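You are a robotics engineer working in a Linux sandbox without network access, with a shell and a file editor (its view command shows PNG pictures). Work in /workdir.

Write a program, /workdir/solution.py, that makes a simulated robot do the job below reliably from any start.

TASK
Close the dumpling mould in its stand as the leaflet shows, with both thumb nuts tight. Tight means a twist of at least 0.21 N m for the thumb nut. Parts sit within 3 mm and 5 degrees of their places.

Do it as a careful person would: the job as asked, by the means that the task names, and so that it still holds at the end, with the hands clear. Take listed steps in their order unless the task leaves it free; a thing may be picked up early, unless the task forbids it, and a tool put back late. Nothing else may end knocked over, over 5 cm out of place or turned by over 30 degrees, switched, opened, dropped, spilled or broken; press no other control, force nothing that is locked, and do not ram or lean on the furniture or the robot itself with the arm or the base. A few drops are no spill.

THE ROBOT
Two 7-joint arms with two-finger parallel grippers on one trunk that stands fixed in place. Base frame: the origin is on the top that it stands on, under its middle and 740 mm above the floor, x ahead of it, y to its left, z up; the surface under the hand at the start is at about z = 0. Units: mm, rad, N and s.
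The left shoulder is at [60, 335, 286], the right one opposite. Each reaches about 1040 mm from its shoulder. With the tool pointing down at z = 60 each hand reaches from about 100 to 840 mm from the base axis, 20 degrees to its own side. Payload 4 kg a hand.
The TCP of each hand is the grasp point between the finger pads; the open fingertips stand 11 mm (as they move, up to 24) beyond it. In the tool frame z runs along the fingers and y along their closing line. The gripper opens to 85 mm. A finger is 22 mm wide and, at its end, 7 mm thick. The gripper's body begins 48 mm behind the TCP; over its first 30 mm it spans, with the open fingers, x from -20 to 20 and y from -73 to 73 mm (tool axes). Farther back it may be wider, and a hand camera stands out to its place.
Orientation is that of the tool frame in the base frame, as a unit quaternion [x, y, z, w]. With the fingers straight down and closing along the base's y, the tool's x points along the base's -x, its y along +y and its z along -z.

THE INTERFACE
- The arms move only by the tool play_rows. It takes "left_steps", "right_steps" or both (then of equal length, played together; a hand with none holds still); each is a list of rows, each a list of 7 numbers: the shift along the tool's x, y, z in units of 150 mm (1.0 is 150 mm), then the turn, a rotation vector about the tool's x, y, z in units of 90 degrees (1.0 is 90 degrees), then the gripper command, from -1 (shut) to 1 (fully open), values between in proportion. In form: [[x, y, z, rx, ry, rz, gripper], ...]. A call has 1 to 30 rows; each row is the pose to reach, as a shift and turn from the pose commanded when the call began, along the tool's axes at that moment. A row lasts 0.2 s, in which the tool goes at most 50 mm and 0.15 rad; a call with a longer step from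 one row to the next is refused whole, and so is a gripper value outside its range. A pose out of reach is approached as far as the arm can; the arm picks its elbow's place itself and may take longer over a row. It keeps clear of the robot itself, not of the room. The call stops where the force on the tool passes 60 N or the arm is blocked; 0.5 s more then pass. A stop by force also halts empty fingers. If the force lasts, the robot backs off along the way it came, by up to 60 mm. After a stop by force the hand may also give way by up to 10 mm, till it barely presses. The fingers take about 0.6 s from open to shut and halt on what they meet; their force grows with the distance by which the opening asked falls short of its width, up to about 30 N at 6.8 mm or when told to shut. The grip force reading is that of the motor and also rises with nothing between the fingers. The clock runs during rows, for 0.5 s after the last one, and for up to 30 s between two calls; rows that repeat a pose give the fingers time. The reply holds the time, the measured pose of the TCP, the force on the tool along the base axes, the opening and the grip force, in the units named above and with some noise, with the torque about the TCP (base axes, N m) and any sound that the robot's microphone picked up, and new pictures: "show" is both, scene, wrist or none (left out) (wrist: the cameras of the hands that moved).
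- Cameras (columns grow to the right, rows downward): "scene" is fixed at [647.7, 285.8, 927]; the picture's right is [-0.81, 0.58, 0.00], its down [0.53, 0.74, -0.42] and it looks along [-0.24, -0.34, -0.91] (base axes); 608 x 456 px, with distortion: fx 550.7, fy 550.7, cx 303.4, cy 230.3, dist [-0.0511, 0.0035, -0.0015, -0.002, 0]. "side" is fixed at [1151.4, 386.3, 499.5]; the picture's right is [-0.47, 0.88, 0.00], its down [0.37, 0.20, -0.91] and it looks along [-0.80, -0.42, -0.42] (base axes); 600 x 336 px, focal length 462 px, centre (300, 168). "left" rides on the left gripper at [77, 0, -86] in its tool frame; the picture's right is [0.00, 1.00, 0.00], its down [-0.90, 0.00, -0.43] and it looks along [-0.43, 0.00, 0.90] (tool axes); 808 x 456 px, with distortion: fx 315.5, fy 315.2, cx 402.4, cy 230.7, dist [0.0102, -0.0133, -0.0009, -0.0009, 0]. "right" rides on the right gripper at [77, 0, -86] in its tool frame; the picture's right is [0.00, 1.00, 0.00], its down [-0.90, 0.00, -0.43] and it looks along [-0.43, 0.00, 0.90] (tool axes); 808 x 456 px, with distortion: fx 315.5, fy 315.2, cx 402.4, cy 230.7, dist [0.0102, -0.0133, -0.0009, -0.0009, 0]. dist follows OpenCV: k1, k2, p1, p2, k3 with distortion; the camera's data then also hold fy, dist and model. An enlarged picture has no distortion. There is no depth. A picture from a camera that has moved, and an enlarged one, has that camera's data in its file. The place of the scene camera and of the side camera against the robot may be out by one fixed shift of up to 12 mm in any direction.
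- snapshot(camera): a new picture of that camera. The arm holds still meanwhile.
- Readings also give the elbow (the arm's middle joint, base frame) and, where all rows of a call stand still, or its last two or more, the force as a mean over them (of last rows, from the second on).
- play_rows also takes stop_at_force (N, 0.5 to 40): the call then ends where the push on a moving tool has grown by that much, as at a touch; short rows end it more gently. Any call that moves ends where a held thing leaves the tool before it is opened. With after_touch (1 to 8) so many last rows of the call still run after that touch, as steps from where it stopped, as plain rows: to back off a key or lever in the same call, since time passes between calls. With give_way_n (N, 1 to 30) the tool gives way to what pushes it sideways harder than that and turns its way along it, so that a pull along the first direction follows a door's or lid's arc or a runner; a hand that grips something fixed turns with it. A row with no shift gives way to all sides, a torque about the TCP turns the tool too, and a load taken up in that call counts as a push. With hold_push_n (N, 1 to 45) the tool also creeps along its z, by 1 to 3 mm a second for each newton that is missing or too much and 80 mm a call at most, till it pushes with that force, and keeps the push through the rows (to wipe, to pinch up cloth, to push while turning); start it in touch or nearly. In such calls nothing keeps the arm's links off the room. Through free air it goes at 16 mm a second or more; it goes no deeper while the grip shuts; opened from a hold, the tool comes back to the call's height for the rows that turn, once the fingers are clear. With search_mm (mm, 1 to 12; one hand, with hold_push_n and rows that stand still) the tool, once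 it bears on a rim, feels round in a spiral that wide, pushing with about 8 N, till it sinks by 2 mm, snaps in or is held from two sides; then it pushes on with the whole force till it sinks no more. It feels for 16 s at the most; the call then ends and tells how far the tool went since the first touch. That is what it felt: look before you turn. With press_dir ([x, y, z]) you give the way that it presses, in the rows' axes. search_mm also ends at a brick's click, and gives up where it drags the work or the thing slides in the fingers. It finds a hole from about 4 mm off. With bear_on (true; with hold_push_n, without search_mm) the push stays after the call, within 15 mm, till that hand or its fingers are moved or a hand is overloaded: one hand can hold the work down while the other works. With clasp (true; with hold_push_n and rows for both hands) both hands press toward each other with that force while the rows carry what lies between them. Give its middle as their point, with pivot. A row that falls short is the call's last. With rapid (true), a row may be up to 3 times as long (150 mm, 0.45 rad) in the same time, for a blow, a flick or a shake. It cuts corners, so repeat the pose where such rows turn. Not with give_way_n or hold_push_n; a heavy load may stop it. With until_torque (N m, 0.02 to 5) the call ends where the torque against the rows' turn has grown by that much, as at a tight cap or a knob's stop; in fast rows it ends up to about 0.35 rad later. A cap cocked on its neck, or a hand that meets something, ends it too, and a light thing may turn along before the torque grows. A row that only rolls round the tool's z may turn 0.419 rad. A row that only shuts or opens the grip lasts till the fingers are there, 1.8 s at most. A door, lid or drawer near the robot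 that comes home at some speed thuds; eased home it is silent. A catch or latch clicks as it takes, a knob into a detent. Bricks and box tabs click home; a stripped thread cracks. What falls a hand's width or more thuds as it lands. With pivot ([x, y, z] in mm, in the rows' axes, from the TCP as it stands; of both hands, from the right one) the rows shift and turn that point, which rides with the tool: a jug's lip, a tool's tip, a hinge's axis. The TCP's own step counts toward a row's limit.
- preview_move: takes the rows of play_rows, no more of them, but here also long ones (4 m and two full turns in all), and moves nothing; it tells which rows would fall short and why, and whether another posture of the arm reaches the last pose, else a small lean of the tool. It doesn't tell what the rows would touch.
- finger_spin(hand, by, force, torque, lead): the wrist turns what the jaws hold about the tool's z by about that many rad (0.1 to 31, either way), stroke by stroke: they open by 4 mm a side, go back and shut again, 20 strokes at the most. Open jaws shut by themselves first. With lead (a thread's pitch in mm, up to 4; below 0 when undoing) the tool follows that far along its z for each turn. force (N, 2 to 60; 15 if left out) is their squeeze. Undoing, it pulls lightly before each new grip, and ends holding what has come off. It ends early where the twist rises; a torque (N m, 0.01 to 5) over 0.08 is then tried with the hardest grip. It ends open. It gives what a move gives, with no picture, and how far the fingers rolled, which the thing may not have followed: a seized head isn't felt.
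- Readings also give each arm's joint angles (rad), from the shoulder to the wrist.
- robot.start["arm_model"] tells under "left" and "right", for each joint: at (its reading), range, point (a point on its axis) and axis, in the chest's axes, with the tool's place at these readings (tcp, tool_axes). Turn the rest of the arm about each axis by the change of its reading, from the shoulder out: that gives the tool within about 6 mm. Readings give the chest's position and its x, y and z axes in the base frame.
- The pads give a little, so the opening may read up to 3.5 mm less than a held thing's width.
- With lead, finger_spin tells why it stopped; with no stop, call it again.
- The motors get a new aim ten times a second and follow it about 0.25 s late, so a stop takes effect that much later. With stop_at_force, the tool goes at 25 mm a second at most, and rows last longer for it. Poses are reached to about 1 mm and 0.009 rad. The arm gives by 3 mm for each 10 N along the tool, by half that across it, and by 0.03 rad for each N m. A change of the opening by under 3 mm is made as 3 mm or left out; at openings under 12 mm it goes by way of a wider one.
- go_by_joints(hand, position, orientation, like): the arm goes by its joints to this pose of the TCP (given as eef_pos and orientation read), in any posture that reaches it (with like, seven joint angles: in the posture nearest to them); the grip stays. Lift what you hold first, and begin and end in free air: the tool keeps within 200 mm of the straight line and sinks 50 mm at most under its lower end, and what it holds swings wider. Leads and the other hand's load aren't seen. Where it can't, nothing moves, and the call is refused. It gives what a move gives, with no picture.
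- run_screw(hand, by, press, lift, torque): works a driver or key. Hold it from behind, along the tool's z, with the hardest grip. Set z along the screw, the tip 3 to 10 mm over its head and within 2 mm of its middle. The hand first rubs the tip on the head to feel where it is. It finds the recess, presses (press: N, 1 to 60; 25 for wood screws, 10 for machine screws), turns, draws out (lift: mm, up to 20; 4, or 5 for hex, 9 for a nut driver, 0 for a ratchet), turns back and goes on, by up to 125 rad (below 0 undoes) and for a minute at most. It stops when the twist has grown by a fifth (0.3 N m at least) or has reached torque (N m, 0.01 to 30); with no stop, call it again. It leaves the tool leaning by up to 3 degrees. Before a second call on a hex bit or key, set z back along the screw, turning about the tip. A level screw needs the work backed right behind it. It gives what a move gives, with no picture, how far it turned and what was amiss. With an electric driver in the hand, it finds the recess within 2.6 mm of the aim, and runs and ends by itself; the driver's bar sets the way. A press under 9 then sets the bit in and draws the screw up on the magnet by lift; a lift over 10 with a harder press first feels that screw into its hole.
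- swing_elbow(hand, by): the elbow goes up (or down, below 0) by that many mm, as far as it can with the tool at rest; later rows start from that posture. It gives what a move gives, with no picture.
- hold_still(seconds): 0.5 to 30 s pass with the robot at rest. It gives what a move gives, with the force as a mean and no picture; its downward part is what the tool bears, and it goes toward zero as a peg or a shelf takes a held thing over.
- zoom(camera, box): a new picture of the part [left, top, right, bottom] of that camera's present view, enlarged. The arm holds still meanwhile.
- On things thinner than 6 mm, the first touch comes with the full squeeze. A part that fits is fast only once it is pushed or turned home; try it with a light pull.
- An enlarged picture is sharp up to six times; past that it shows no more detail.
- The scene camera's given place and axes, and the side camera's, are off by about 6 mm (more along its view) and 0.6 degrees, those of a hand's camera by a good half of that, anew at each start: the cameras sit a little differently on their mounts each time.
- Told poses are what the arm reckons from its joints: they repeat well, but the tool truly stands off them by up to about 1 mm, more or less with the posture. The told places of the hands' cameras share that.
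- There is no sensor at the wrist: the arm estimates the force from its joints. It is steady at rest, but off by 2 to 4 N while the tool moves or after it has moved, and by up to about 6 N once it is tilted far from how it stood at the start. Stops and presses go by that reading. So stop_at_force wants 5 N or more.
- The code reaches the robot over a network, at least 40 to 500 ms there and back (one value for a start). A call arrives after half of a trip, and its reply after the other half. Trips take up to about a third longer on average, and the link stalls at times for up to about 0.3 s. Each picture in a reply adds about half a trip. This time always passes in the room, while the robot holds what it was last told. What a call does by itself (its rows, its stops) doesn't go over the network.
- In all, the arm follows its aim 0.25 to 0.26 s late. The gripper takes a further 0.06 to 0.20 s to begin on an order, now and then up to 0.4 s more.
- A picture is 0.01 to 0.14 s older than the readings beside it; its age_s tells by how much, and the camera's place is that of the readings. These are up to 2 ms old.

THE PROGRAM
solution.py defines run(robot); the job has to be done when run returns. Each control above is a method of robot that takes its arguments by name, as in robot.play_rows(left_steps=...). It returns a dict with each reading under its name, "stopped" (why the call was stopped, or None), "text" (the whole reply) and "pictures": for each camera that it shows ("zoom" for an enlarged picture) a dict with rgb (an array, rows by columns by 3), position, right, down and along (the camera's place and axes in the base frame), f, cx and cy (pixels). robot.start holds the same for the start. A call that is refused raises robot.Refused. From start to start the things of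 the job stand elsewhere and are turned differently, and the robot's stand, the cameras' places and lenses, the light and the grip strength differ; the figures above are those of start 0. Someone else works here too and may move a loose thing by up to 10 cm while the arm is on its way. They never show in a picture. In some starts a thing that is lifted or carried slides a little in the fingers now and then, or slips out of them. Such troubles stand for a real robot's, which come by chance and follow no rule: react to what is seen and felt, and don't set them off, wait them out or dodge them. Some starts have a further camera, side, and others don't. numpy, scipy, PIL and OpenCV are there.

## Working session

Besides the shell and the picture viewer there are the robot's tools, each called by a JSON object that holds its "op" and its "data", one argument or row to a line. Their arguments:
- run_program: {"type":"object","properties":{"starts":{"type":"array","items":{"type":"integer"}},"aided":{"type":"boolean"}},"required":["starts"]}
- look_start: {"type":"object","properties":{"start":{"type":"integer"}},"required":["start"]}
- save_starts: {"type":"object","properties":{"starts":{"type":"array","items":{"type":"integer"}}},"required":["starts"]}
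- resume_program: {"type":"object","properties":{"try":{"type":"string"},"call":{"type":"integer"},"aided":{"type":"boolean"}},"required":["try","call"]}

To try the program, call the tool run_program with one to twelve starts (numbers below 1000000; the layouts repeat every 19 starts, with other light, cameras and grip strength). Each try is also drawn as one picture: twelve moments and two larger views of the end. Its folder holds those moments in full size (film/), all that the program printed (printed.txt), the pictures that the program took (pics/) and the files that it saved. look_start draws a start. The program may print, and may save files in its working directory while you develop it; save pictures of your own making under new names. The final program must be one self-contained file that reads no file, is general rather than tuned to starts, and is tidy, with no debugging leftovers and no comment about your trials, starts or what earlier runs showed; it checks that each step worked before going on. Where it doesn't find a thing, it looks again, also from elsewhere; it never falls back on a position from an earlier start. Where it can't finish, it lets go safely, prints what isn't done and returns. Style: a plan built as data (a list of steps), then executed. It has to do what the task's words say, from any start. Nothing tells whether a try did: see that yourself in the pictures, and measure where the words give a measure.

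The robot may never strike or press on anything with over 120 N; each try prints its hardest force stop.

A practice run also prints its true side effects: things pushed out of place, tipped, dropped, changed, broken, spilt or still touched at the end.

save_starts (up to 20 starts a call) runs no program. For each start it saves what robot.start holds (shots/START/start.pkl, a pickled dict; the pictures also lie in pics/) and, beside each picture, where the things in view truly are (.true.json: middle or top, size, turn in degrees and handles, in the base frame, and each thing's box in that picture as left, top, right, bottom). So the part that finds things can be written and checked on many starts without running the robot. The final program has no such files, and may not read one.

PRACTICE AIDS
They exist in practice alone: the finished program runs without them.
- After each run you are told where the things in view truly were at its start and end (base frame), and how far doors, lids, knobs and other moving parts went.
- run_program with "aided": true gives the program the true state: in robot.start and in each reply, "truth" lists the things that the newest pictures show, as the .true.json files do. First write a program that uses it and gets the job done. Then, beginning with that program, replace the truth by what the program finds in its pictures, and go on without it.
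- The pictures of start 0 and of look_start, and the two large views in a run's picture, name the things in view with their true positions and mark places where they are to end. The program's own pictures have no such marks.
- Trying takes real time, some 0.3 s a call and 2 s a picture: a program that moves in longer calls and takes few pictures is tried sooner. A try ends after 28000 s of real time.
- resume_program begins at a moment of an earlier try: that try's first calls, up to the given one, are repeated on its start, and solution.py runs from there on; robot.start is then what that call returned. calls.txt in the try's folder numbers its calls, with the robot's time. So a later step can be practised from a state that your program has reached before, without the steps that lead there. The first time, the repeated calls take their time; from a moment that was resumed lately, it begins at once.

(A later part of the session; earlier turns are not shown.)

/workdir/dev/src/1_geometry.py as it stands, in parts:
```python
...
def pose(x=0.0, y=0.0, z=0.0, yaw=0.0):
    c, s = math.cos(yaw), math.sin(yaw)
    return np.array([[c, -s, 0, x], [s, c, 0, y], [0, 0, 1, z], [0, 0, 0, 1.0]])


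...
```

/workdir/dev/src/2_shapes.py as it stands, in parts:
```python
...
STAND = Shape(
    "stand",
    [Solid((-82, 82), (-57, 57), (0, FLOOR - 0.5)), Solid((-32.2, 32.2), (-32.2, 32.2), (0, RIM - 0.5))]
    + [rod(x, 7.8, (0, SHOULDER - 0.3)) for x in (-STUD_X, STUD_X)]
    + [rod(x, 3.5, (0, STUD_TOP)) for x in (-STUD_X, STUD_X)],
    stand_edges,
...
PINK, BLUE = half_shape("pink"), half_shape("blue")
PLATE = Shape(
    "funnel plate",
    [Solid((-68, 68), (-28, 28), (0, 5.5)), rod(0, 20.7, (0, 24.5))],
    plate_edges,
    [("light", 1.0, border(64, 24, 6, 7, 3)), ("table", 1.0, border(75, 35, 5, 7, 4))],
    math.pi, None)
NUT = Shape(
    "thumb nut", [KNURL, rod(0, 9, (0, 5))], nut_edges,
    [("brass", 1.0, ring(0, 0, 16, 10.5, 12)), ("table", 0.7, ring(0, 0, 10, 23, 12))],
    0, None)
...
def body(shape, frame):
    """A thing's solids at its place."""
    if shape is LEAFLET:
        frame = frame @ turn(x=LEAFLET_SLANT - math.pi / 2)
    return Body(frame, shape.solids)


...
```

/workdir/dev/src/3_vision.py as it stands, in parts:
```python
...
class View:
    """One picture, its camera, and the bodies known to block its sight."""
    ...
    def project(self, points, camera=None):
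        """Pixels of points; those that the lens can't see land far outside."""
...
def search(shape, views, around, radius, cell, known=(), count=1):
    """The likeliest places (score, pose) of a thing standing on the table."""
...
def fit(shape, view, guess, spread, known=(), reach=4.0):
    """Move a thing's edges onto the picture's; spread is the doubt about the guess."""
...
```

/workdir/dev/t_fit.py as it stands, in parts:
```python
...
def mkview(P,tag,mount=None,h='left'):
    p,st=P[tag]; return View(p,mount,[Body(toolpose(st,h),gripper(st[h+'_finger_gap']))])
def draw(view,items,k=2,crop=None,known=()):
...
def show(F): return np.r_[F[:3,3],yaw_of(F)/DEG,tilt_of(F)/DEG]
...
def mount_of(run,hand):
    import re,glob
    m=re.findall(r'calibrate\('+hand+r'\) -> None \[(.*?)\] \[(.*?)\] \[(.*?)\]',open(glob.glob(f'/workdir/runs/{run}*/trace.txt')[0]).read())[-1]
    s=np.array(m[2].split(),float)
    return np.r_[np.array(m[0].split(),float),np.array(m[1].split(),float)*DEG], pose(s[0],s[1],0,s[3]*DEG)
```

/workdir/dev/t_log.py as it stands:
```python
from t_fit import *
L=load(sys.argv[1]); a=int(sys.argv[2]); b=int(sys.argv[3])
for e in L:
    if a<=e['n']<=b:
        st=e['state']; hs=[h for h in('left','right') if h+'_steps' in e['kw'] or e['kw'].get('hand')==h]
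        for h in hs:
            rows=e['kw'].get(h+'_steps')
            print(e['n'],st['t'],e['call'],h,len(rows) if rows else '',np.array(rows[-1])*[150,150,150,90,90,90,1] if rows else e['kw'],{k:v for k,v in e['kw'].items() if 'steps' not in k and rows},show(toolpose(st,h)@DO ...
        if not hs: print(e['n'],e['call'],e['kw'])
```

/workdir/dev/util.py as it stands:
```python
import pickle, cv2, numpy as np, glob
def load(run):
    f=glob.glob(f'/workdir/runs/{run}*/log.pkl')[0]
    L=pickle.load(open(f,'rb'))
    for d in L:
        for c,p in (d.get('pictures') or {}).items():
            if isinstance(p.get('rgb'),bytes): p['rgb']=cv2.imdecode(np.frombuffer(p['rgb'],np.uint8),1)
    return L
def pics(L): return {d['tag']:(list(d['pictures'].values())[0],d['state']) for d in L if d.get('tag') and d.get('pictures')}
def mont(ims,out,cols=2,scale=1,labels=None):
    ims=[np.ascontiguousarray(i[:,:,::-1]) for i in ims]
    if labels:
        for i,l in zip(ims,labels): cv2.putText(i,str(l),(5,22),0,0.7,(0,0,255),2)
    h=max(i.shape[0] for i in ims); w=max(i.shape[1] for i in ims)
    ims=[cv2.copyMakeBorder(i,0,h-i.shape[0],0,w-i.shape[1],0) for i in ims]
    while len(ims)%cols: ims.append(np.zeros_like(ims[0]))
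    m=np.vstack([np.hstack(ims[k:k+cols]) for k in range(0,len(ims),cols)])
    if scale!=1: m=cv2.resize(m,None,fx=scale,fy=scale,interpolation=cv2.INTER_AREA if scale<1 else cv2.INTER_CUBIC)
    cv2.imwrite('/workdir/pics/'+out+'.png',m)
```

View /workdir/pics/a.png

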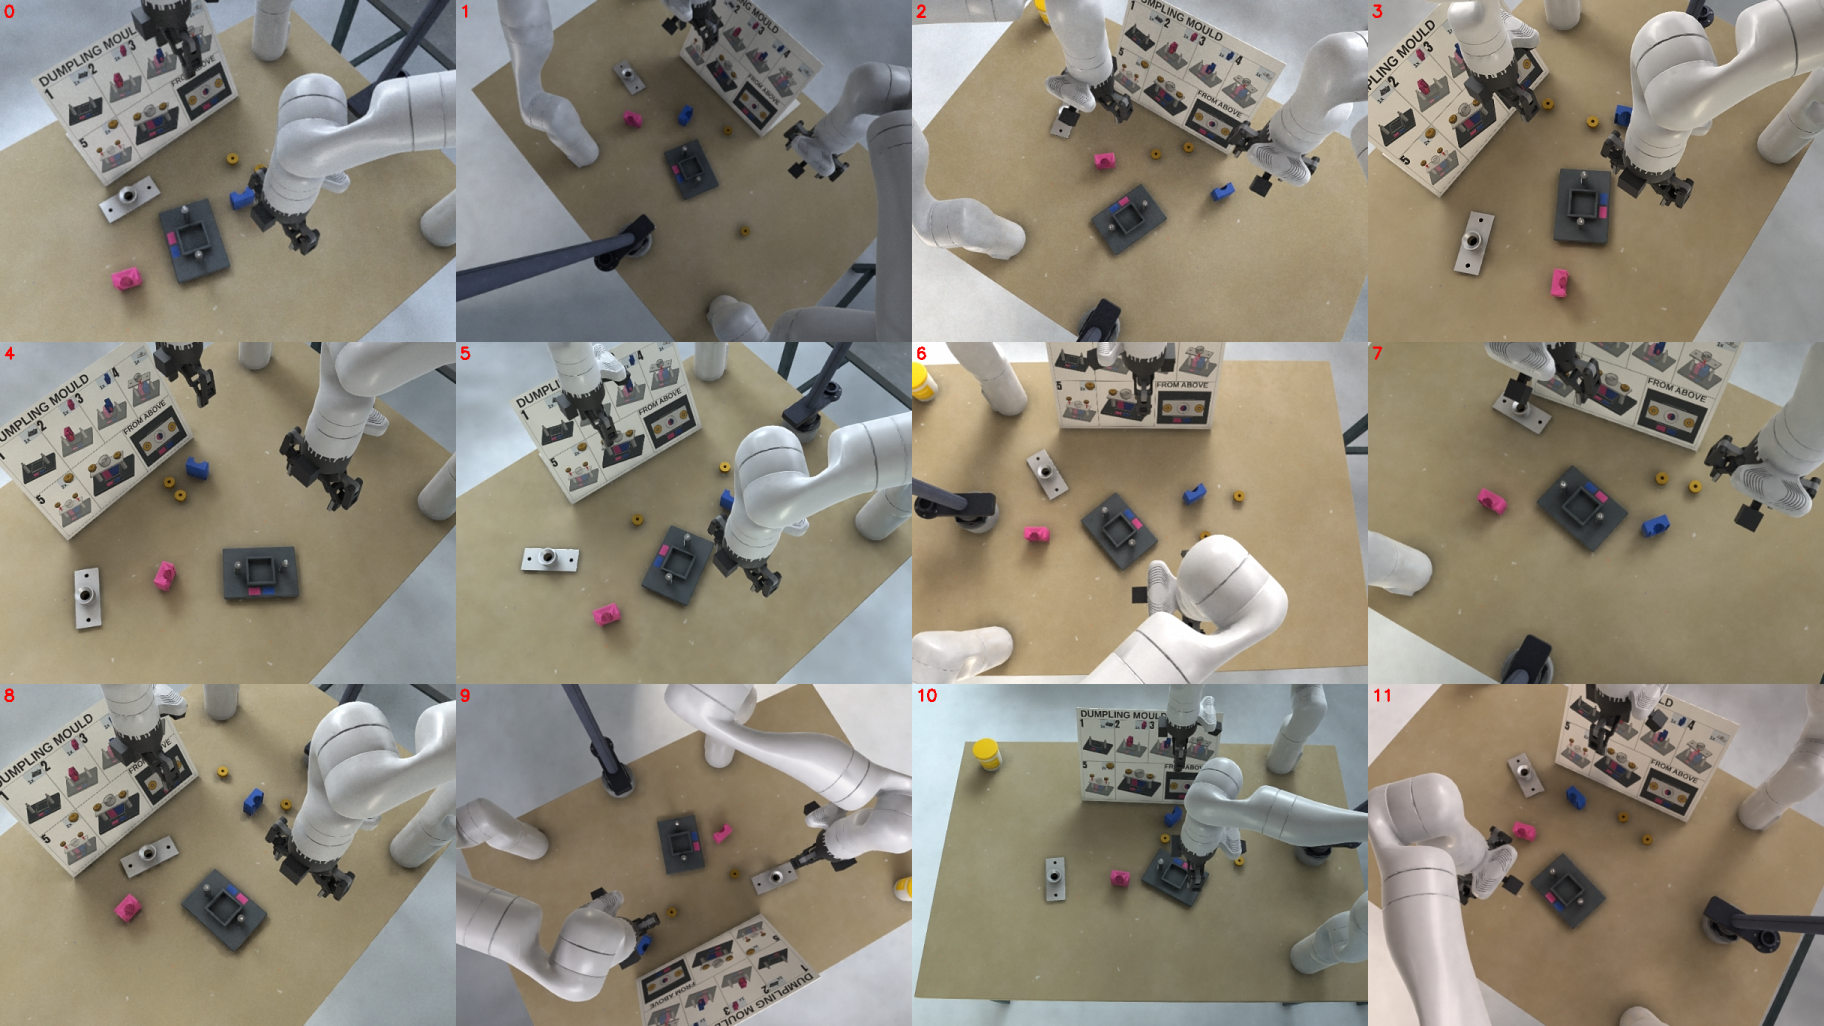

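```bash
cd /workdir/dev; cat > t_a.py <<'EOF'
from t_fit import *
ims=[];lab=[]
for run,name in (('015_start3','pink'),('019_start13','pink'),('019_start15','pink'),('019_start7','thumb')):
    L=load(run); n0=[d['n'] for d in L if d['stopped'] and 'left the tool' in d['stopped']][-1]
    k=0
    for d in L:
        if d['n']>n0 and d.get('pictures') and 'scene' not in d['pictures'] and k<2:
            h=list(d['pictures'])[0]; v=View(d['pictures'][h])
            for t in d['truth']:
                if t['name'].startswith(name) and t['centre'][2]<60:
                    u=v.project(np.array([t['centre']],float))[0].astype(int); print(run,d['n'],t['centre'],t['yaw'],t['tilt'],u)
                    x=np.clip(u[0]-75,0,658);y=np.clip(u[1]-75,0,306)
                    ims.append(cv2.resize(v.rgb.astype('u1')[y:y+150,x:x+150],None,fx=3,fy=3,interpolation=cv2.INTER_CUBIC)); lab.append(f'{run[4:]} {d["n"]}'); k+=1
mont(ims,'a',4,1,lab)
EOF
python3 t_a.py; cat dims.py | head -40; ls ../runs/00[2-7]*/pics | head -60
```

```text
015_start3 28 [530.0, 67.0, 40.0] 177.0 0 [384 221]
015_start3 33 [530.0, 67.0, 40.0] 177.0 0 [384 222]
019_start13 26 [213.0, 248.0, 14.0] -140.0 90 [410 211]
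019_start13 35 [213.0, 248.0, 14.0] -140.0 90 [391 182]
019_start15 24 [477.0, 79.0, 14.0] -30.0 90 [392 182]
019_start15 30 [477.0, 79.0, 14.0] -30.0 90 [391 182]
019_start7 146 [457.0, -10.0, 9.0] 132.0 180 [393 180]
import numpy as np, cv2, sys
from util import *
from scipy.optimize import least_squares
from scipy.spatial.transform import Rotation as Rot
def rz(a):
    c,s=np.cos(a),np.sin(a); return np.array([[c,-s,0],[s,c,0],[0,0,1.]])
def cam(p,m):
    A=np.array([p['right'],p['down'],p['along']]).T
    u,_,v=np.linalg.svd(A); A=u@v
    return np.array(p['position'])+A@m[:3], A@Rot.from_rotvec(m[3:6]).as_matrix()
def proj(p,c,A,X):
    Y=(X-c)@A; x=Y[:,0]/Y[:,2]; y=Y[:,1]/Y[:,2]
    if 'dist' in p:
        k1,k2,p1,p2,k3=p['dist']; r=x*x+y*y; s=1+k1*r+k2*r*r
        x,y=x*s+2*p1*x*y+p2*(r+2*x*x), y*s+p1*(r+2*y*y)+2*p2*x*y
    return np.c_[p['f']*x+p['cx'],p.get('fy',p['f'])*y+p['cy']]
def line(a,b,n=12):
    a,b=np.array(a,float),np.array(b,float); t=np.linspace(.1,.9,n)[:,None]
    return a+(b-a)*t, np.tile((b-a)/np.linalg.norm(b-a),(n,1))
def rect(cx,cy,hx,hy,z,n=12):
    c=[(cx-hx,cy-hy,z),(cx+hx,cy-hy,z),(cx+hx,cy+hy,z),(cx-hx,cy+hy,z)]
    return [line(c[i],c[(i+1)%4],n) for i in range(4)]
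def circ(cx,cy,z,r,n=24):
    a=np.arange(n)*2*np.pi/n
    return np.c_[cx+r*np.cos(a),cy+r*np.sin(a),np.full(n,z)], np.c_[-np.sin(a),np.cos(a),0*a]
def boxsil(lo,hi,r,eye,eye0,n=14):
    lo=np.array(lo,float)+r; hi=np.array(hi,float)-r; out=[]
    for k in range(3):
        i,j=(k+1)%3,(k+2)%3
        for si in(-1,1):
            for sj in(-1,1):
                a=lo.copy(); a[i]=hi[i] if si>0 else lo[i]; a[j]=hi[j] if sj>0 else lo[j]
                b=a.copy(); b[k]=hi[k]
                d=eye-a; d[k]=0; e=eye0[1]; d0=eye0[0]-np.where(np.arange(3)==i,e[1] if si>0 else e[0],e[1] if sj>0 else e[0])
                if (si*d0[i]>0)==(sj*d0[j]>0): continue
                nrm=np.zeros(3); nrm[i],nrm[j]=-d[j],d[i]; nrm/=np.linalg.norm(nrm)
                if nrm[i]*si+nrm[j]*sj<0: nrm=-nrm
                out.append(line(a+r*nrm,b+r*nrm,n))
    return out
def cylsil(cx,cy,z0,z1,r,eye,n=6):
../runs/002_start0/pics:
000_left.json
000_left.png
000_right.json
000_right.png
000_scene.json
000_scene.png
000_side.json
000_side.png
001_zoom.json
001_zoom.png
002_zoom.json
002_zoom.png
003_zoom.json
003_zoom.png
004_zoom.json
004_zoom.png
005_zoom.json
005_zoom.png
006_zoom.json
006_zoom.png
007_zoom.json
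007_zoom.png
008_zoom.json
008_zoom.png
009_zoom.json
009_zoom.png
010_zoom.json
010_zoom.png
011_zoom.json
011_zoom.png
012_zoom.json
012_zoom.png
013_zoom.json
013_zoom.png
014_zoom.json
014_zoom.png
015_zoom.json
015_zoom.png
016_zoom.json
016_zoom.png
017_zoom.json
017_zoom.png
018_zoom.json
018_zoom.png
019_zoom.json
019_zoom.png
020_zoom.json
020_zoom.png

../runs/003_start0/pics:
000_left.json
000_left.png
000_right.json
000_right.png
000_scene.json
000_scene.png
000_side.json
000_side.png
005_left.json
```

View /workdir/pics/a.png

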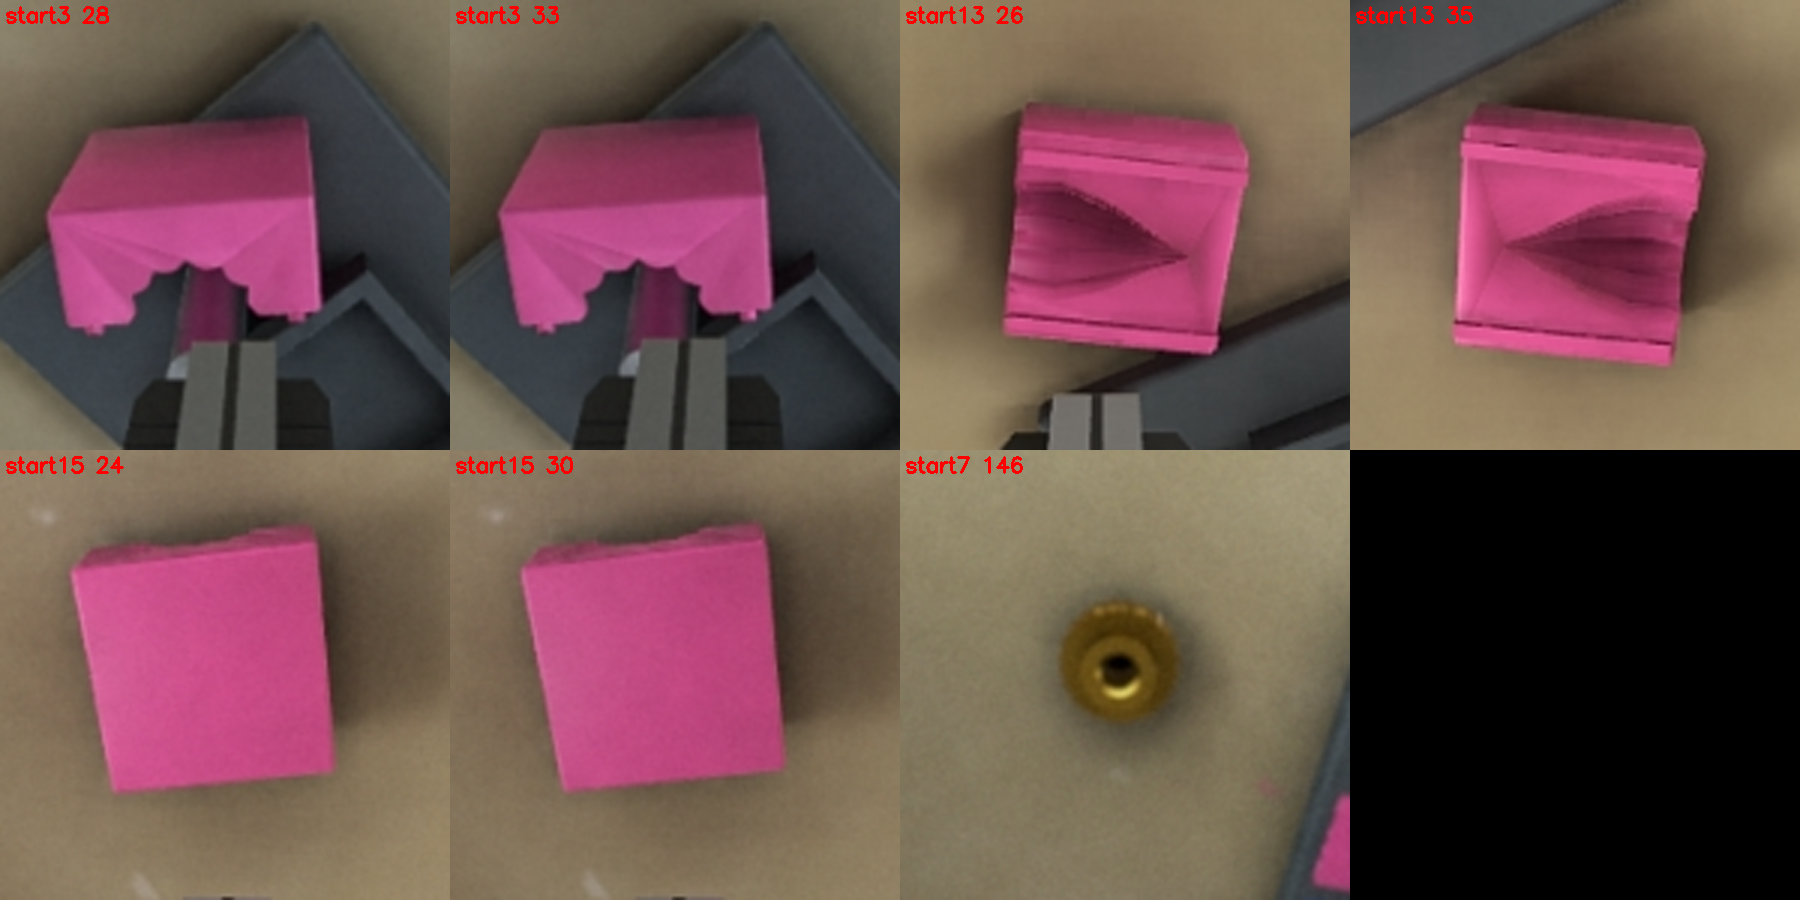

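```bash
cd /workdir/runs; python3 - <<'EOF'
import re,glob,numpy as np
for f in sorted(glob.glob('01[59]*/trace.txt')):
    out=[];last=None
    for l in open(f):
        m=re.search(r'pick\(\w+, (\w+)',l)
        if m: name=m.group(1); out.append('|'+name+':')
        m=re.search(r'sight_load.*hold \[(.*?)\] \[(.*?)\]',l)
        if m:
            h=np.array(m.group(1).split(),float); z=h[2]-{'pink':40,'blue':40,'funnel':33,'thumb':30}[name]
            out.append(f'{z:.0f}')
    print(f[:12],' '.join(out))
EOF
cd ../dev; cat > t_a.py <<'EOF'
from t_fit import *
ims=[]
for run,tag,h in (('019_start11',139,'right'),('019_start12',149,'right')):
    L=load(run); P=pics(L); m,F=mount_of(run,h)
    v=mkview(P,tag,m,h); print(show(F),[(t['name'],t['centre'],t['yaw']) for t in [d for d in L if d['n']==tag][0]['truth']])
    known=[body(PINK,F@pose(-13.3,0,14)),body(BLUE,F@pose(13,0,14,math.pi)),body(PLATE,F@pose(0,0,66)),body(NUT,F@pose(-52,0,72)),body(NUT,F@pose(52,0,72))]
    f=fit(STAND,v,F,(6,6,.3,.002,.002,.2),known); print(show(f.frame),f.quality,f.count)
    g=fit(NUT,v,F@pose(52,0,79),(1,1,3,.01,.01,.001),known[:3]); print(show(inv(F)@g.frame),g.quality,g.count)
    ims.append(draw(v,[(STAND,f),(NUT,g)],2,(900,800),known[:3]))
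mont(ims,'a',2)
EOF
python3 t_a.py
```

```text
015_start0/t |pink: -1 |pink: 0 0 0 |blue: 0 1 0 |funnel: -0 0 0 |thumb: 1 0 1 1 |thumb: 1 1 1
015_start1/t |pink: 0 0 2 |blue: 0 0 -0 |funnel: -0 -0 0 |thumb: -0 -1 -0 |thumb: 1 0 1
015_start2/t |pink: 1 1 2 |blue: 0 -0 1 |funnel: -0 0 0 |thumb: 1 1 2 |thumb: 1 1 1 |thumb: 1 1 1
015_start3/t |pink:
019_start10/ |pink: 0 -0 -0 |blue: -0 -0 -0 |funnel: -1 |funnel: 0 0 -0 |thumb: -0 0 0 0 |thumb: -0 -0 -0
019_start11/ |pink: 1 0 2 |blue: -1 -1 -1 |funnel: 1 1 0 |thumb: 0 0 1 |thumb: -0 0 0
019_start12/ |pink: 1 1 2 |blue: -0 0 0 |funnel: 1 0 1 |thumb: 1 1 1 |thumb: 1 1 2
019_start13/ |pink:
019_start14/ |pink: 0 -0 0
019_start15/ |pink:
019_start4/t |pink: 0 1 1 |blue: 1 1 1 |funnel: -3 |funnel: 1 0 1 |thumb: 2 1 2 |thumb: 1 1 1
019_start5/t |pink: 0 1 1 |blue: 0 0 0 |funnel: -0 |funnel: -0 0 0 |thumb: -0 -2 -1 -3 -1 -1 -1 |thumb: 1 1 1
019_start6/t |pink: -0 -0 0 |blue: 0 0 0 |funnel: -1 -1 -0 |thumb: 1 1 1 |thumb: 1 1 1 1
019_start7/t |pink: -0 0 -0 |blue: 0 0 -0 |funnel: 0 -0 -0 |thumb: 1 0 1 |thumb: |thumb:
019_start8/t |pink: -5
019_start9/t |pink: 1 1 1 |blue: -2 -1 1 |funnel: 0 0 1 |thumb: 1 1 1 |thumb: 1 2 1 1
[391.16 138.93   0.   165.44   0.  ] [('mould stand', [390.0, 139.0, 41.0], 166.0), ('pink mould half', [402.0, 137.0, 40.0], 166.0), ('blue mould half', [378.0, 143.0, 40.0], -14.0), ('funnel plate', [390.0, 140.0, 82.0], 165.0), ('thumb nut', [440.0, 126.0, 88.0], 162.0), ('thumb nut', [339.0, 152.0, 88.0], -3.0), ('leaflet', [432.0, -275.0, 133.0], -174.0)]
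[391.87 140.22   0.02 164.48   0.  ] 0.7888888888888889 71
[52.29  0.08 78.71  0.    0.04] 0.8 64
[323.93  58.39   0.   109.86   0.  ] [('mould stand', [325.0, 59.0, 41.0], 110.0), ('pink mould half', [330.0, 48.0, 40.0], 111.0), ('blue mould half', [321.0, 72.0, 40.0], -69.0), ('funnel plate', [325.0, 59.0, 82.0], -70.0), ('thumb nut', [343.0, 10.0, 88.0], 127.0), ('thumb nut', [307.0, 108.0, 88.0], 16.0), ('leaflet', [680.0, 150.0, 133.0], -87.0)]
[323.84  57.54   0.02 109.02   0.  ] 0.5526315789473685 63
[52.04 -0.   78.09  0.    0.05] 0.6875 55
```

View /workdir/pics/a.png

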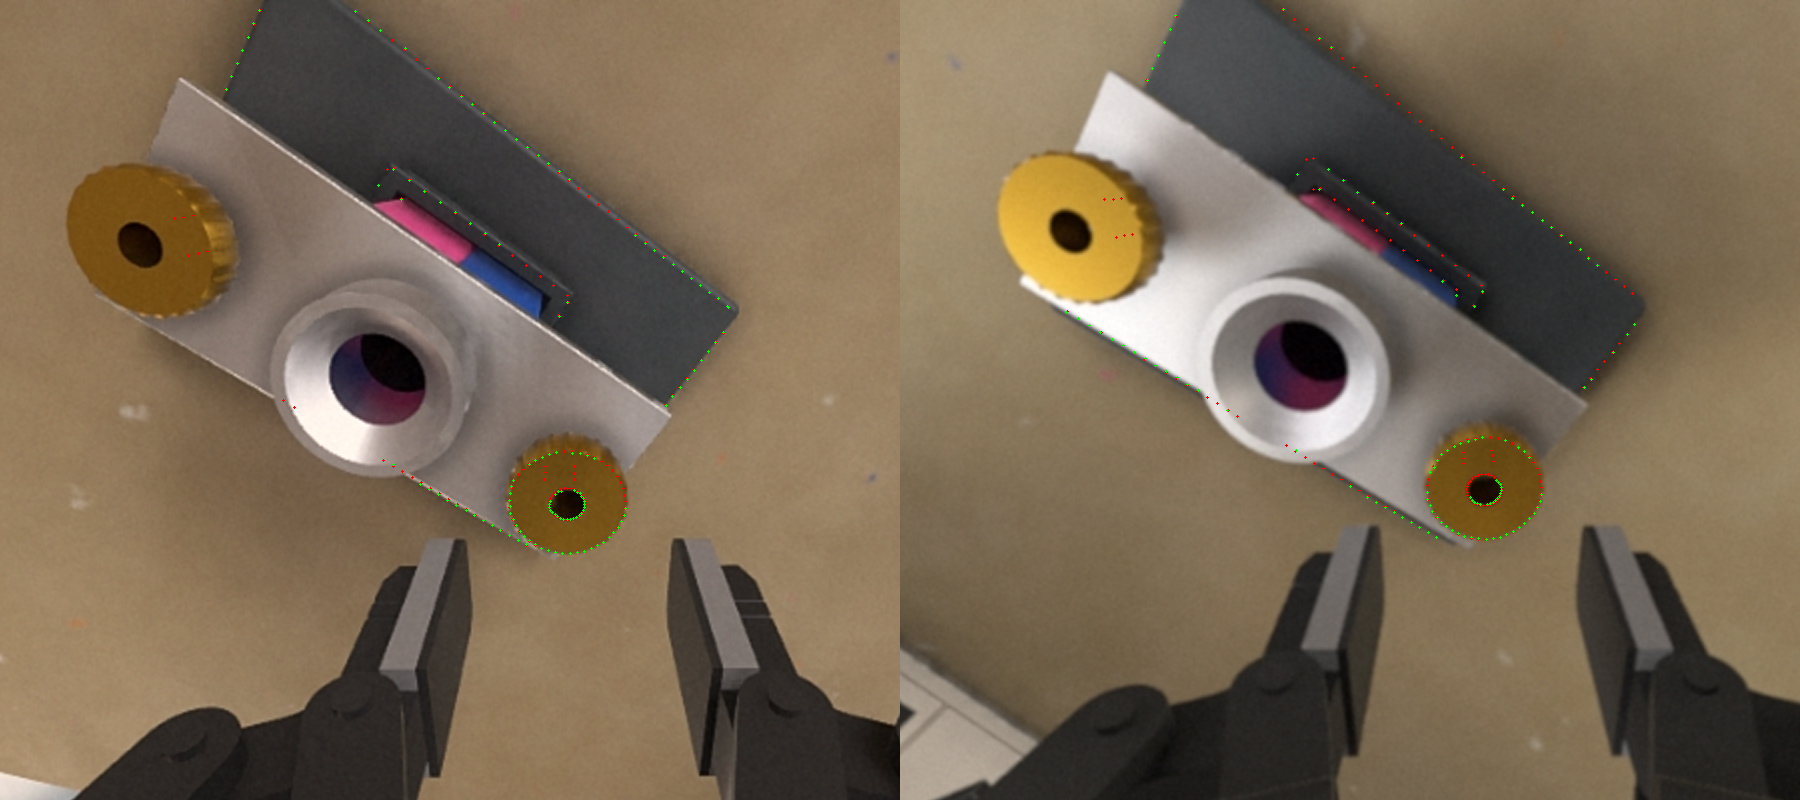

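```bash
cd /workdir/dev; python3 t_log.py 019_start5 183 191 | cut -c1-260; python3 t_log.py 019_start8 22 33 | cut -c1-260; python3 - <<'EOF'
from util import *
for r,ns in (('019_start5',(184,186)),('019_start13',(21,))):
  for d in load(r):
    if d['n'] in ns: print(d['n'],d['text'], list(d['state'].keys()))
EOF
grep -h -o "short[^.]*\." ../runs/*/calls.txt | sort | uniq -c | head; sed -n 184,187p ../runs/019_start5/calls.txt | cut -c1-300
```

```text
183 snapshot {'camera': 'right'}
184 274.4 play_rows right 5 [  0.  -0.   0.   0.  -0. 110.  -1.] {} [564.3  127.4  108.8   21.56   1.63] F [0.5, -0.3, 1.7] Tz -0.06 gap 30.0 [ 1.09  1.33  1.54  0.78 -1.4   1.7  -3.06] 
185 275.4 play_rows right 1 [ 0.    0.    0.    0.    0.    0.   -0.06] {} [564.6  127.1  108.7   21.56   1.63] F [2.0, -1.4, 1.5] Tz -0.04 gap 39.6 [ 1.09  1.33  1.54  0.78 -1.4   1.69 -3.06] 
186 276.4 play_rows right 3 [  0.    -0.   -40.     0.    -0.     0.    -0.06] {} [562.3  128.1  128.5   22.37   1.72] F [1.3, -3.2, -0.5] Tz 0.02 gap 39.6 [ 1.09  1.33  1.62  0.76 -1.45  1.75 -3.06] 
187 277.4 play_rows right 1 [0.   0.   0.   0.   0.   0.   0.17] {} [562.2  128.1  128.6   22.37   1.72] F [1.3, -3.2, -0.6] Tz 0.02 gap 49.6 [ 1.09  1.33  1.62  0.76 -1.45  1.75 -3.06] 
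188 278.2 play_rows right 2 [ -0.45   0.21 -16.49  -0.    -0.     0.     0.17] {} [560.5  127.7  138.4   22.96   1.72] F [0.9, -2.2, -1.0] Tz -0.13 gap 49.6 [ 1.09  1.32  1.64  0.75 -1.47  1.77 -3.05] 
189 279.0 play_rows right 2 [-1.99 -0.24 -6.55  0.   -0.    0.2   0.17] {} [561.1  129.1  142.2   22.84   1.72] F [2.4, -0.8, -1.7] Tz -0.14 gap 49.6 [ 1.08  1.32  1.64  0.74 -1.46  1.78 -3.06] 
190 280.0 play_rows right 2 [-0.8  -1.35 -2.8   0.   -0.    0.17  0.17] {} [561.6  127.2  144.5   22.84   1.72] F [-0.1, -1.9, -0.3] Tz -0.17 gap 49.6 [ 1.08  1.34  1.71  0.74 -1.53  1.81 -3.06] 
191 284.9 play_rows right 21 [ 483.7  -494.69 -254.79    1.7     0.77   80.11    0.17] {} [ 301.7  -521.    380.2   -57.23    0.11] F [1.1, -1.2, 0.3] Tz 0.08 gap 49.6 [ 0.57  0.59  2.08  1.66 -0.52  1.76 -2.66] 
22 snapshot {'camera': 'right'}
23 38.3 play_rows right 2 [ 0.02  1.68  0.07 -0.03 -0.03 -0.11  0.65] {} [644.3  -63.2   78.3   93.81   0.11] F [-0.2, 0.5, 1.6] Tz -0.08 gap 69.9 [ 0.51  1.    0.19  0.99 -0.17  1.17 -1.84] 
24 40.6 play_rows right 9 [ 0.04 -0.07 38.07 -0.03 -0.03 -0.07  0.65] {'stop_at_force': 9} [644.5  -64.1   40.3   93.73   0.11] F [-0.3, -0.2, 1.6] Tz 0.15 gap 69.9 [ 0.5   1.04  0.19  1.02 -0.18  1.09 -1.83] 
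25 snapshot {'camera': 'right'}
26 42.4 play_rows right 1 [ 0.  0.  0.  0.  0.  0. -1.] {} [644.8  -64.    40.7   93.97   0.26] F [-0.7, -1.1, 3.5] Tz 0.04 gap 52.1 [ 0.5   1.04  0.19  1.02 -0.18  1.09 -1.83] 
27 43.8 play_rows right 4 [ -0.   0. -25.  -0.   0.  -0.  -1.] {} [644.4  -63.7   65.5   93.97   0.26] F [-0.1, 0.3, -0.1] Tz -0.14 gap 52.1 [ 0.51  1.01  0.19  1.   -0.18  1.14 -1.83] 
28 48.8 play_rows right 21 [-150.41  118.53  -80.      0.19   -0.36 -146.7    -1.  ] {} [ 516.1    77.8   145.   -119.49    0.23] F [0.7, -0.2, 0.2] Tz 0.01 gap 52.1 [ 0.56  0.89 -0.38  1.06  0.3   1.24  0.15] 
29 50.4 play_rows right 5 [ 12.76 -38.27   0.16   0.08  -0.11 -30.88  -1.  ] {} [488.8  107.8  145.5  -88.54   0.26] F [0.3, -0.8, -0.2] Tz -0.09 gap 52.1 [ 0.58  0.91 -0.49  1.04  0.4   1.28  0.57] 
30 snapshot {'camera': 'right'}
31 54.0 play_rows right 7 [-2.61  1.34 78.87 -0.14  1.59  0.13 -1.  ] {} [490.1  106.9   79.7  -88.87   1.7 ] F [-4.1, -4.0, 21.6] Tz 0.31 gap 52.1 [ 0.56  0.97 -0.47  1.16  0.41  1.09  0.55] 
32 55.8 play_rows right 6 [  1.94  -0.07 -65.27   0.     0.     0.    -1.  ] {} [489.8  105.6  131.4  -88.87   1.87] F [0.2, 0.5, -0.3] Tz -0.24 gap 52.1 [ 0.56  0.91 -0.49  1.11  0.39  1.19  0.57] 
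33 60.5 play_rows right 20 [-613.31 -202.43 -268.47   -1.41   -1.48   83.22   -1.  ] {} [ 304.2  -520.7   382.3  -171.98    0.11] F [0.2, 1.3, 1.0] Tz 0.05 gap 52.1 [-0.52 -0.01  0.15  1.63  0.    1.52  0.81] 
184 None ['stopped', 't', 'left_eef_pos', 'left_orientation', 'left_force', 'left_ft_torque', 'left_finger_gap', 'left_finger_force', 'left_joint angles', 'left_elbow', 'right_eef_pos', 'right_orientation', 'right_force', 'right_ft_torque', 'right_finger_gap', 'right_finger_force', 'right_joint angles', 'right_elbow', 'right hand out of reach, approached as far as the arm can', "right joints allow a turn about the tool's z of", 'chest position', 'chest axes']
186 None ['stopped', 't', 'left_eef_pos', 'left_orientation', 'left_force', 'left_ft_torque', 'left_finger_gap', 'left_finger_force', 'left_joint angles', 'left_elbow', 'right_eef_pos', 'right_orientation', 'right_force', 'right_ft_torque', 'right_finger_gap', 'right_finger_force', 'right_joint angles', 'right_elbow', 'right hand out of reach, approached as far as the arm can', "right joints allow a turn about the tool's z of", 'chest position', 'chest axes']
21 t: 37.1
left_eef_pos: [299.5, 519.7, 380.1]
left_orientation: [-0.478, 0.878, 0.0, -0.001]
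left_force: [0.9, -0.8, 1.0]
left_ft_torque: [0.21, 0.13, 0.07]
left_finger_gap: 85.1
left_finger_force: 0.1
left_joint angles: [-1.503, 0.003, -0.819, 1.623, 0.002, 1.518, 2.829]
left_elbow: [52.1, 327.1, 707.2]
right_eef_pos: [227.2, 182.3, 145.0]
right_orientation: [0.435, 0.901, 0.001, 0.001]
right_force: [-1.7, 1.4, -0.7]
right_ft_torque: [-0.25, -0.31, 0.13]
right_finger_gap: 0.0
right_finger_force: 27.1
right_joint angles: [0.88, 0.801, -0.7, 1.391, 0.534, 1.143, 0.592]
right_elbow: [256.0, -104.0, 582.1]
right joints allow a turn about the tool's z of: [4.538, -2.793]
chest position: [-0.1, 0.0, 285.8]
chest axes: [[1.0, 0.0, 0.0], [0.0, 1.0, 0.0], [0.0, 0.0, 1.0]]
heard: thud
stopped in row 20 (right hand): the held thing left the tool; the commanded pose is now the measured one ['stopped', 't', 'left_eef_pos', 'left_orientation', 'left_force', 'left_ft_torque', 'left_finger_gap', 'left_finger_force', 'left_joint angles', 'left_elbow', 'right_eef_pos', 'right_orientation', 'right_force', 'right_ft_torque', 'right_finger_gap', 'right_finger_force', 'right_joint angles', 'right_elbow', "right joints allow a turn about the tool's z of", 'chest position', 'chest axes', 'heard', 'stopped in row 20 (right hand)']
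184 274.4 s play_rows
185 275.4 s play_rows
186 276.4 s play_rows
187 277.4 s play_rows
```

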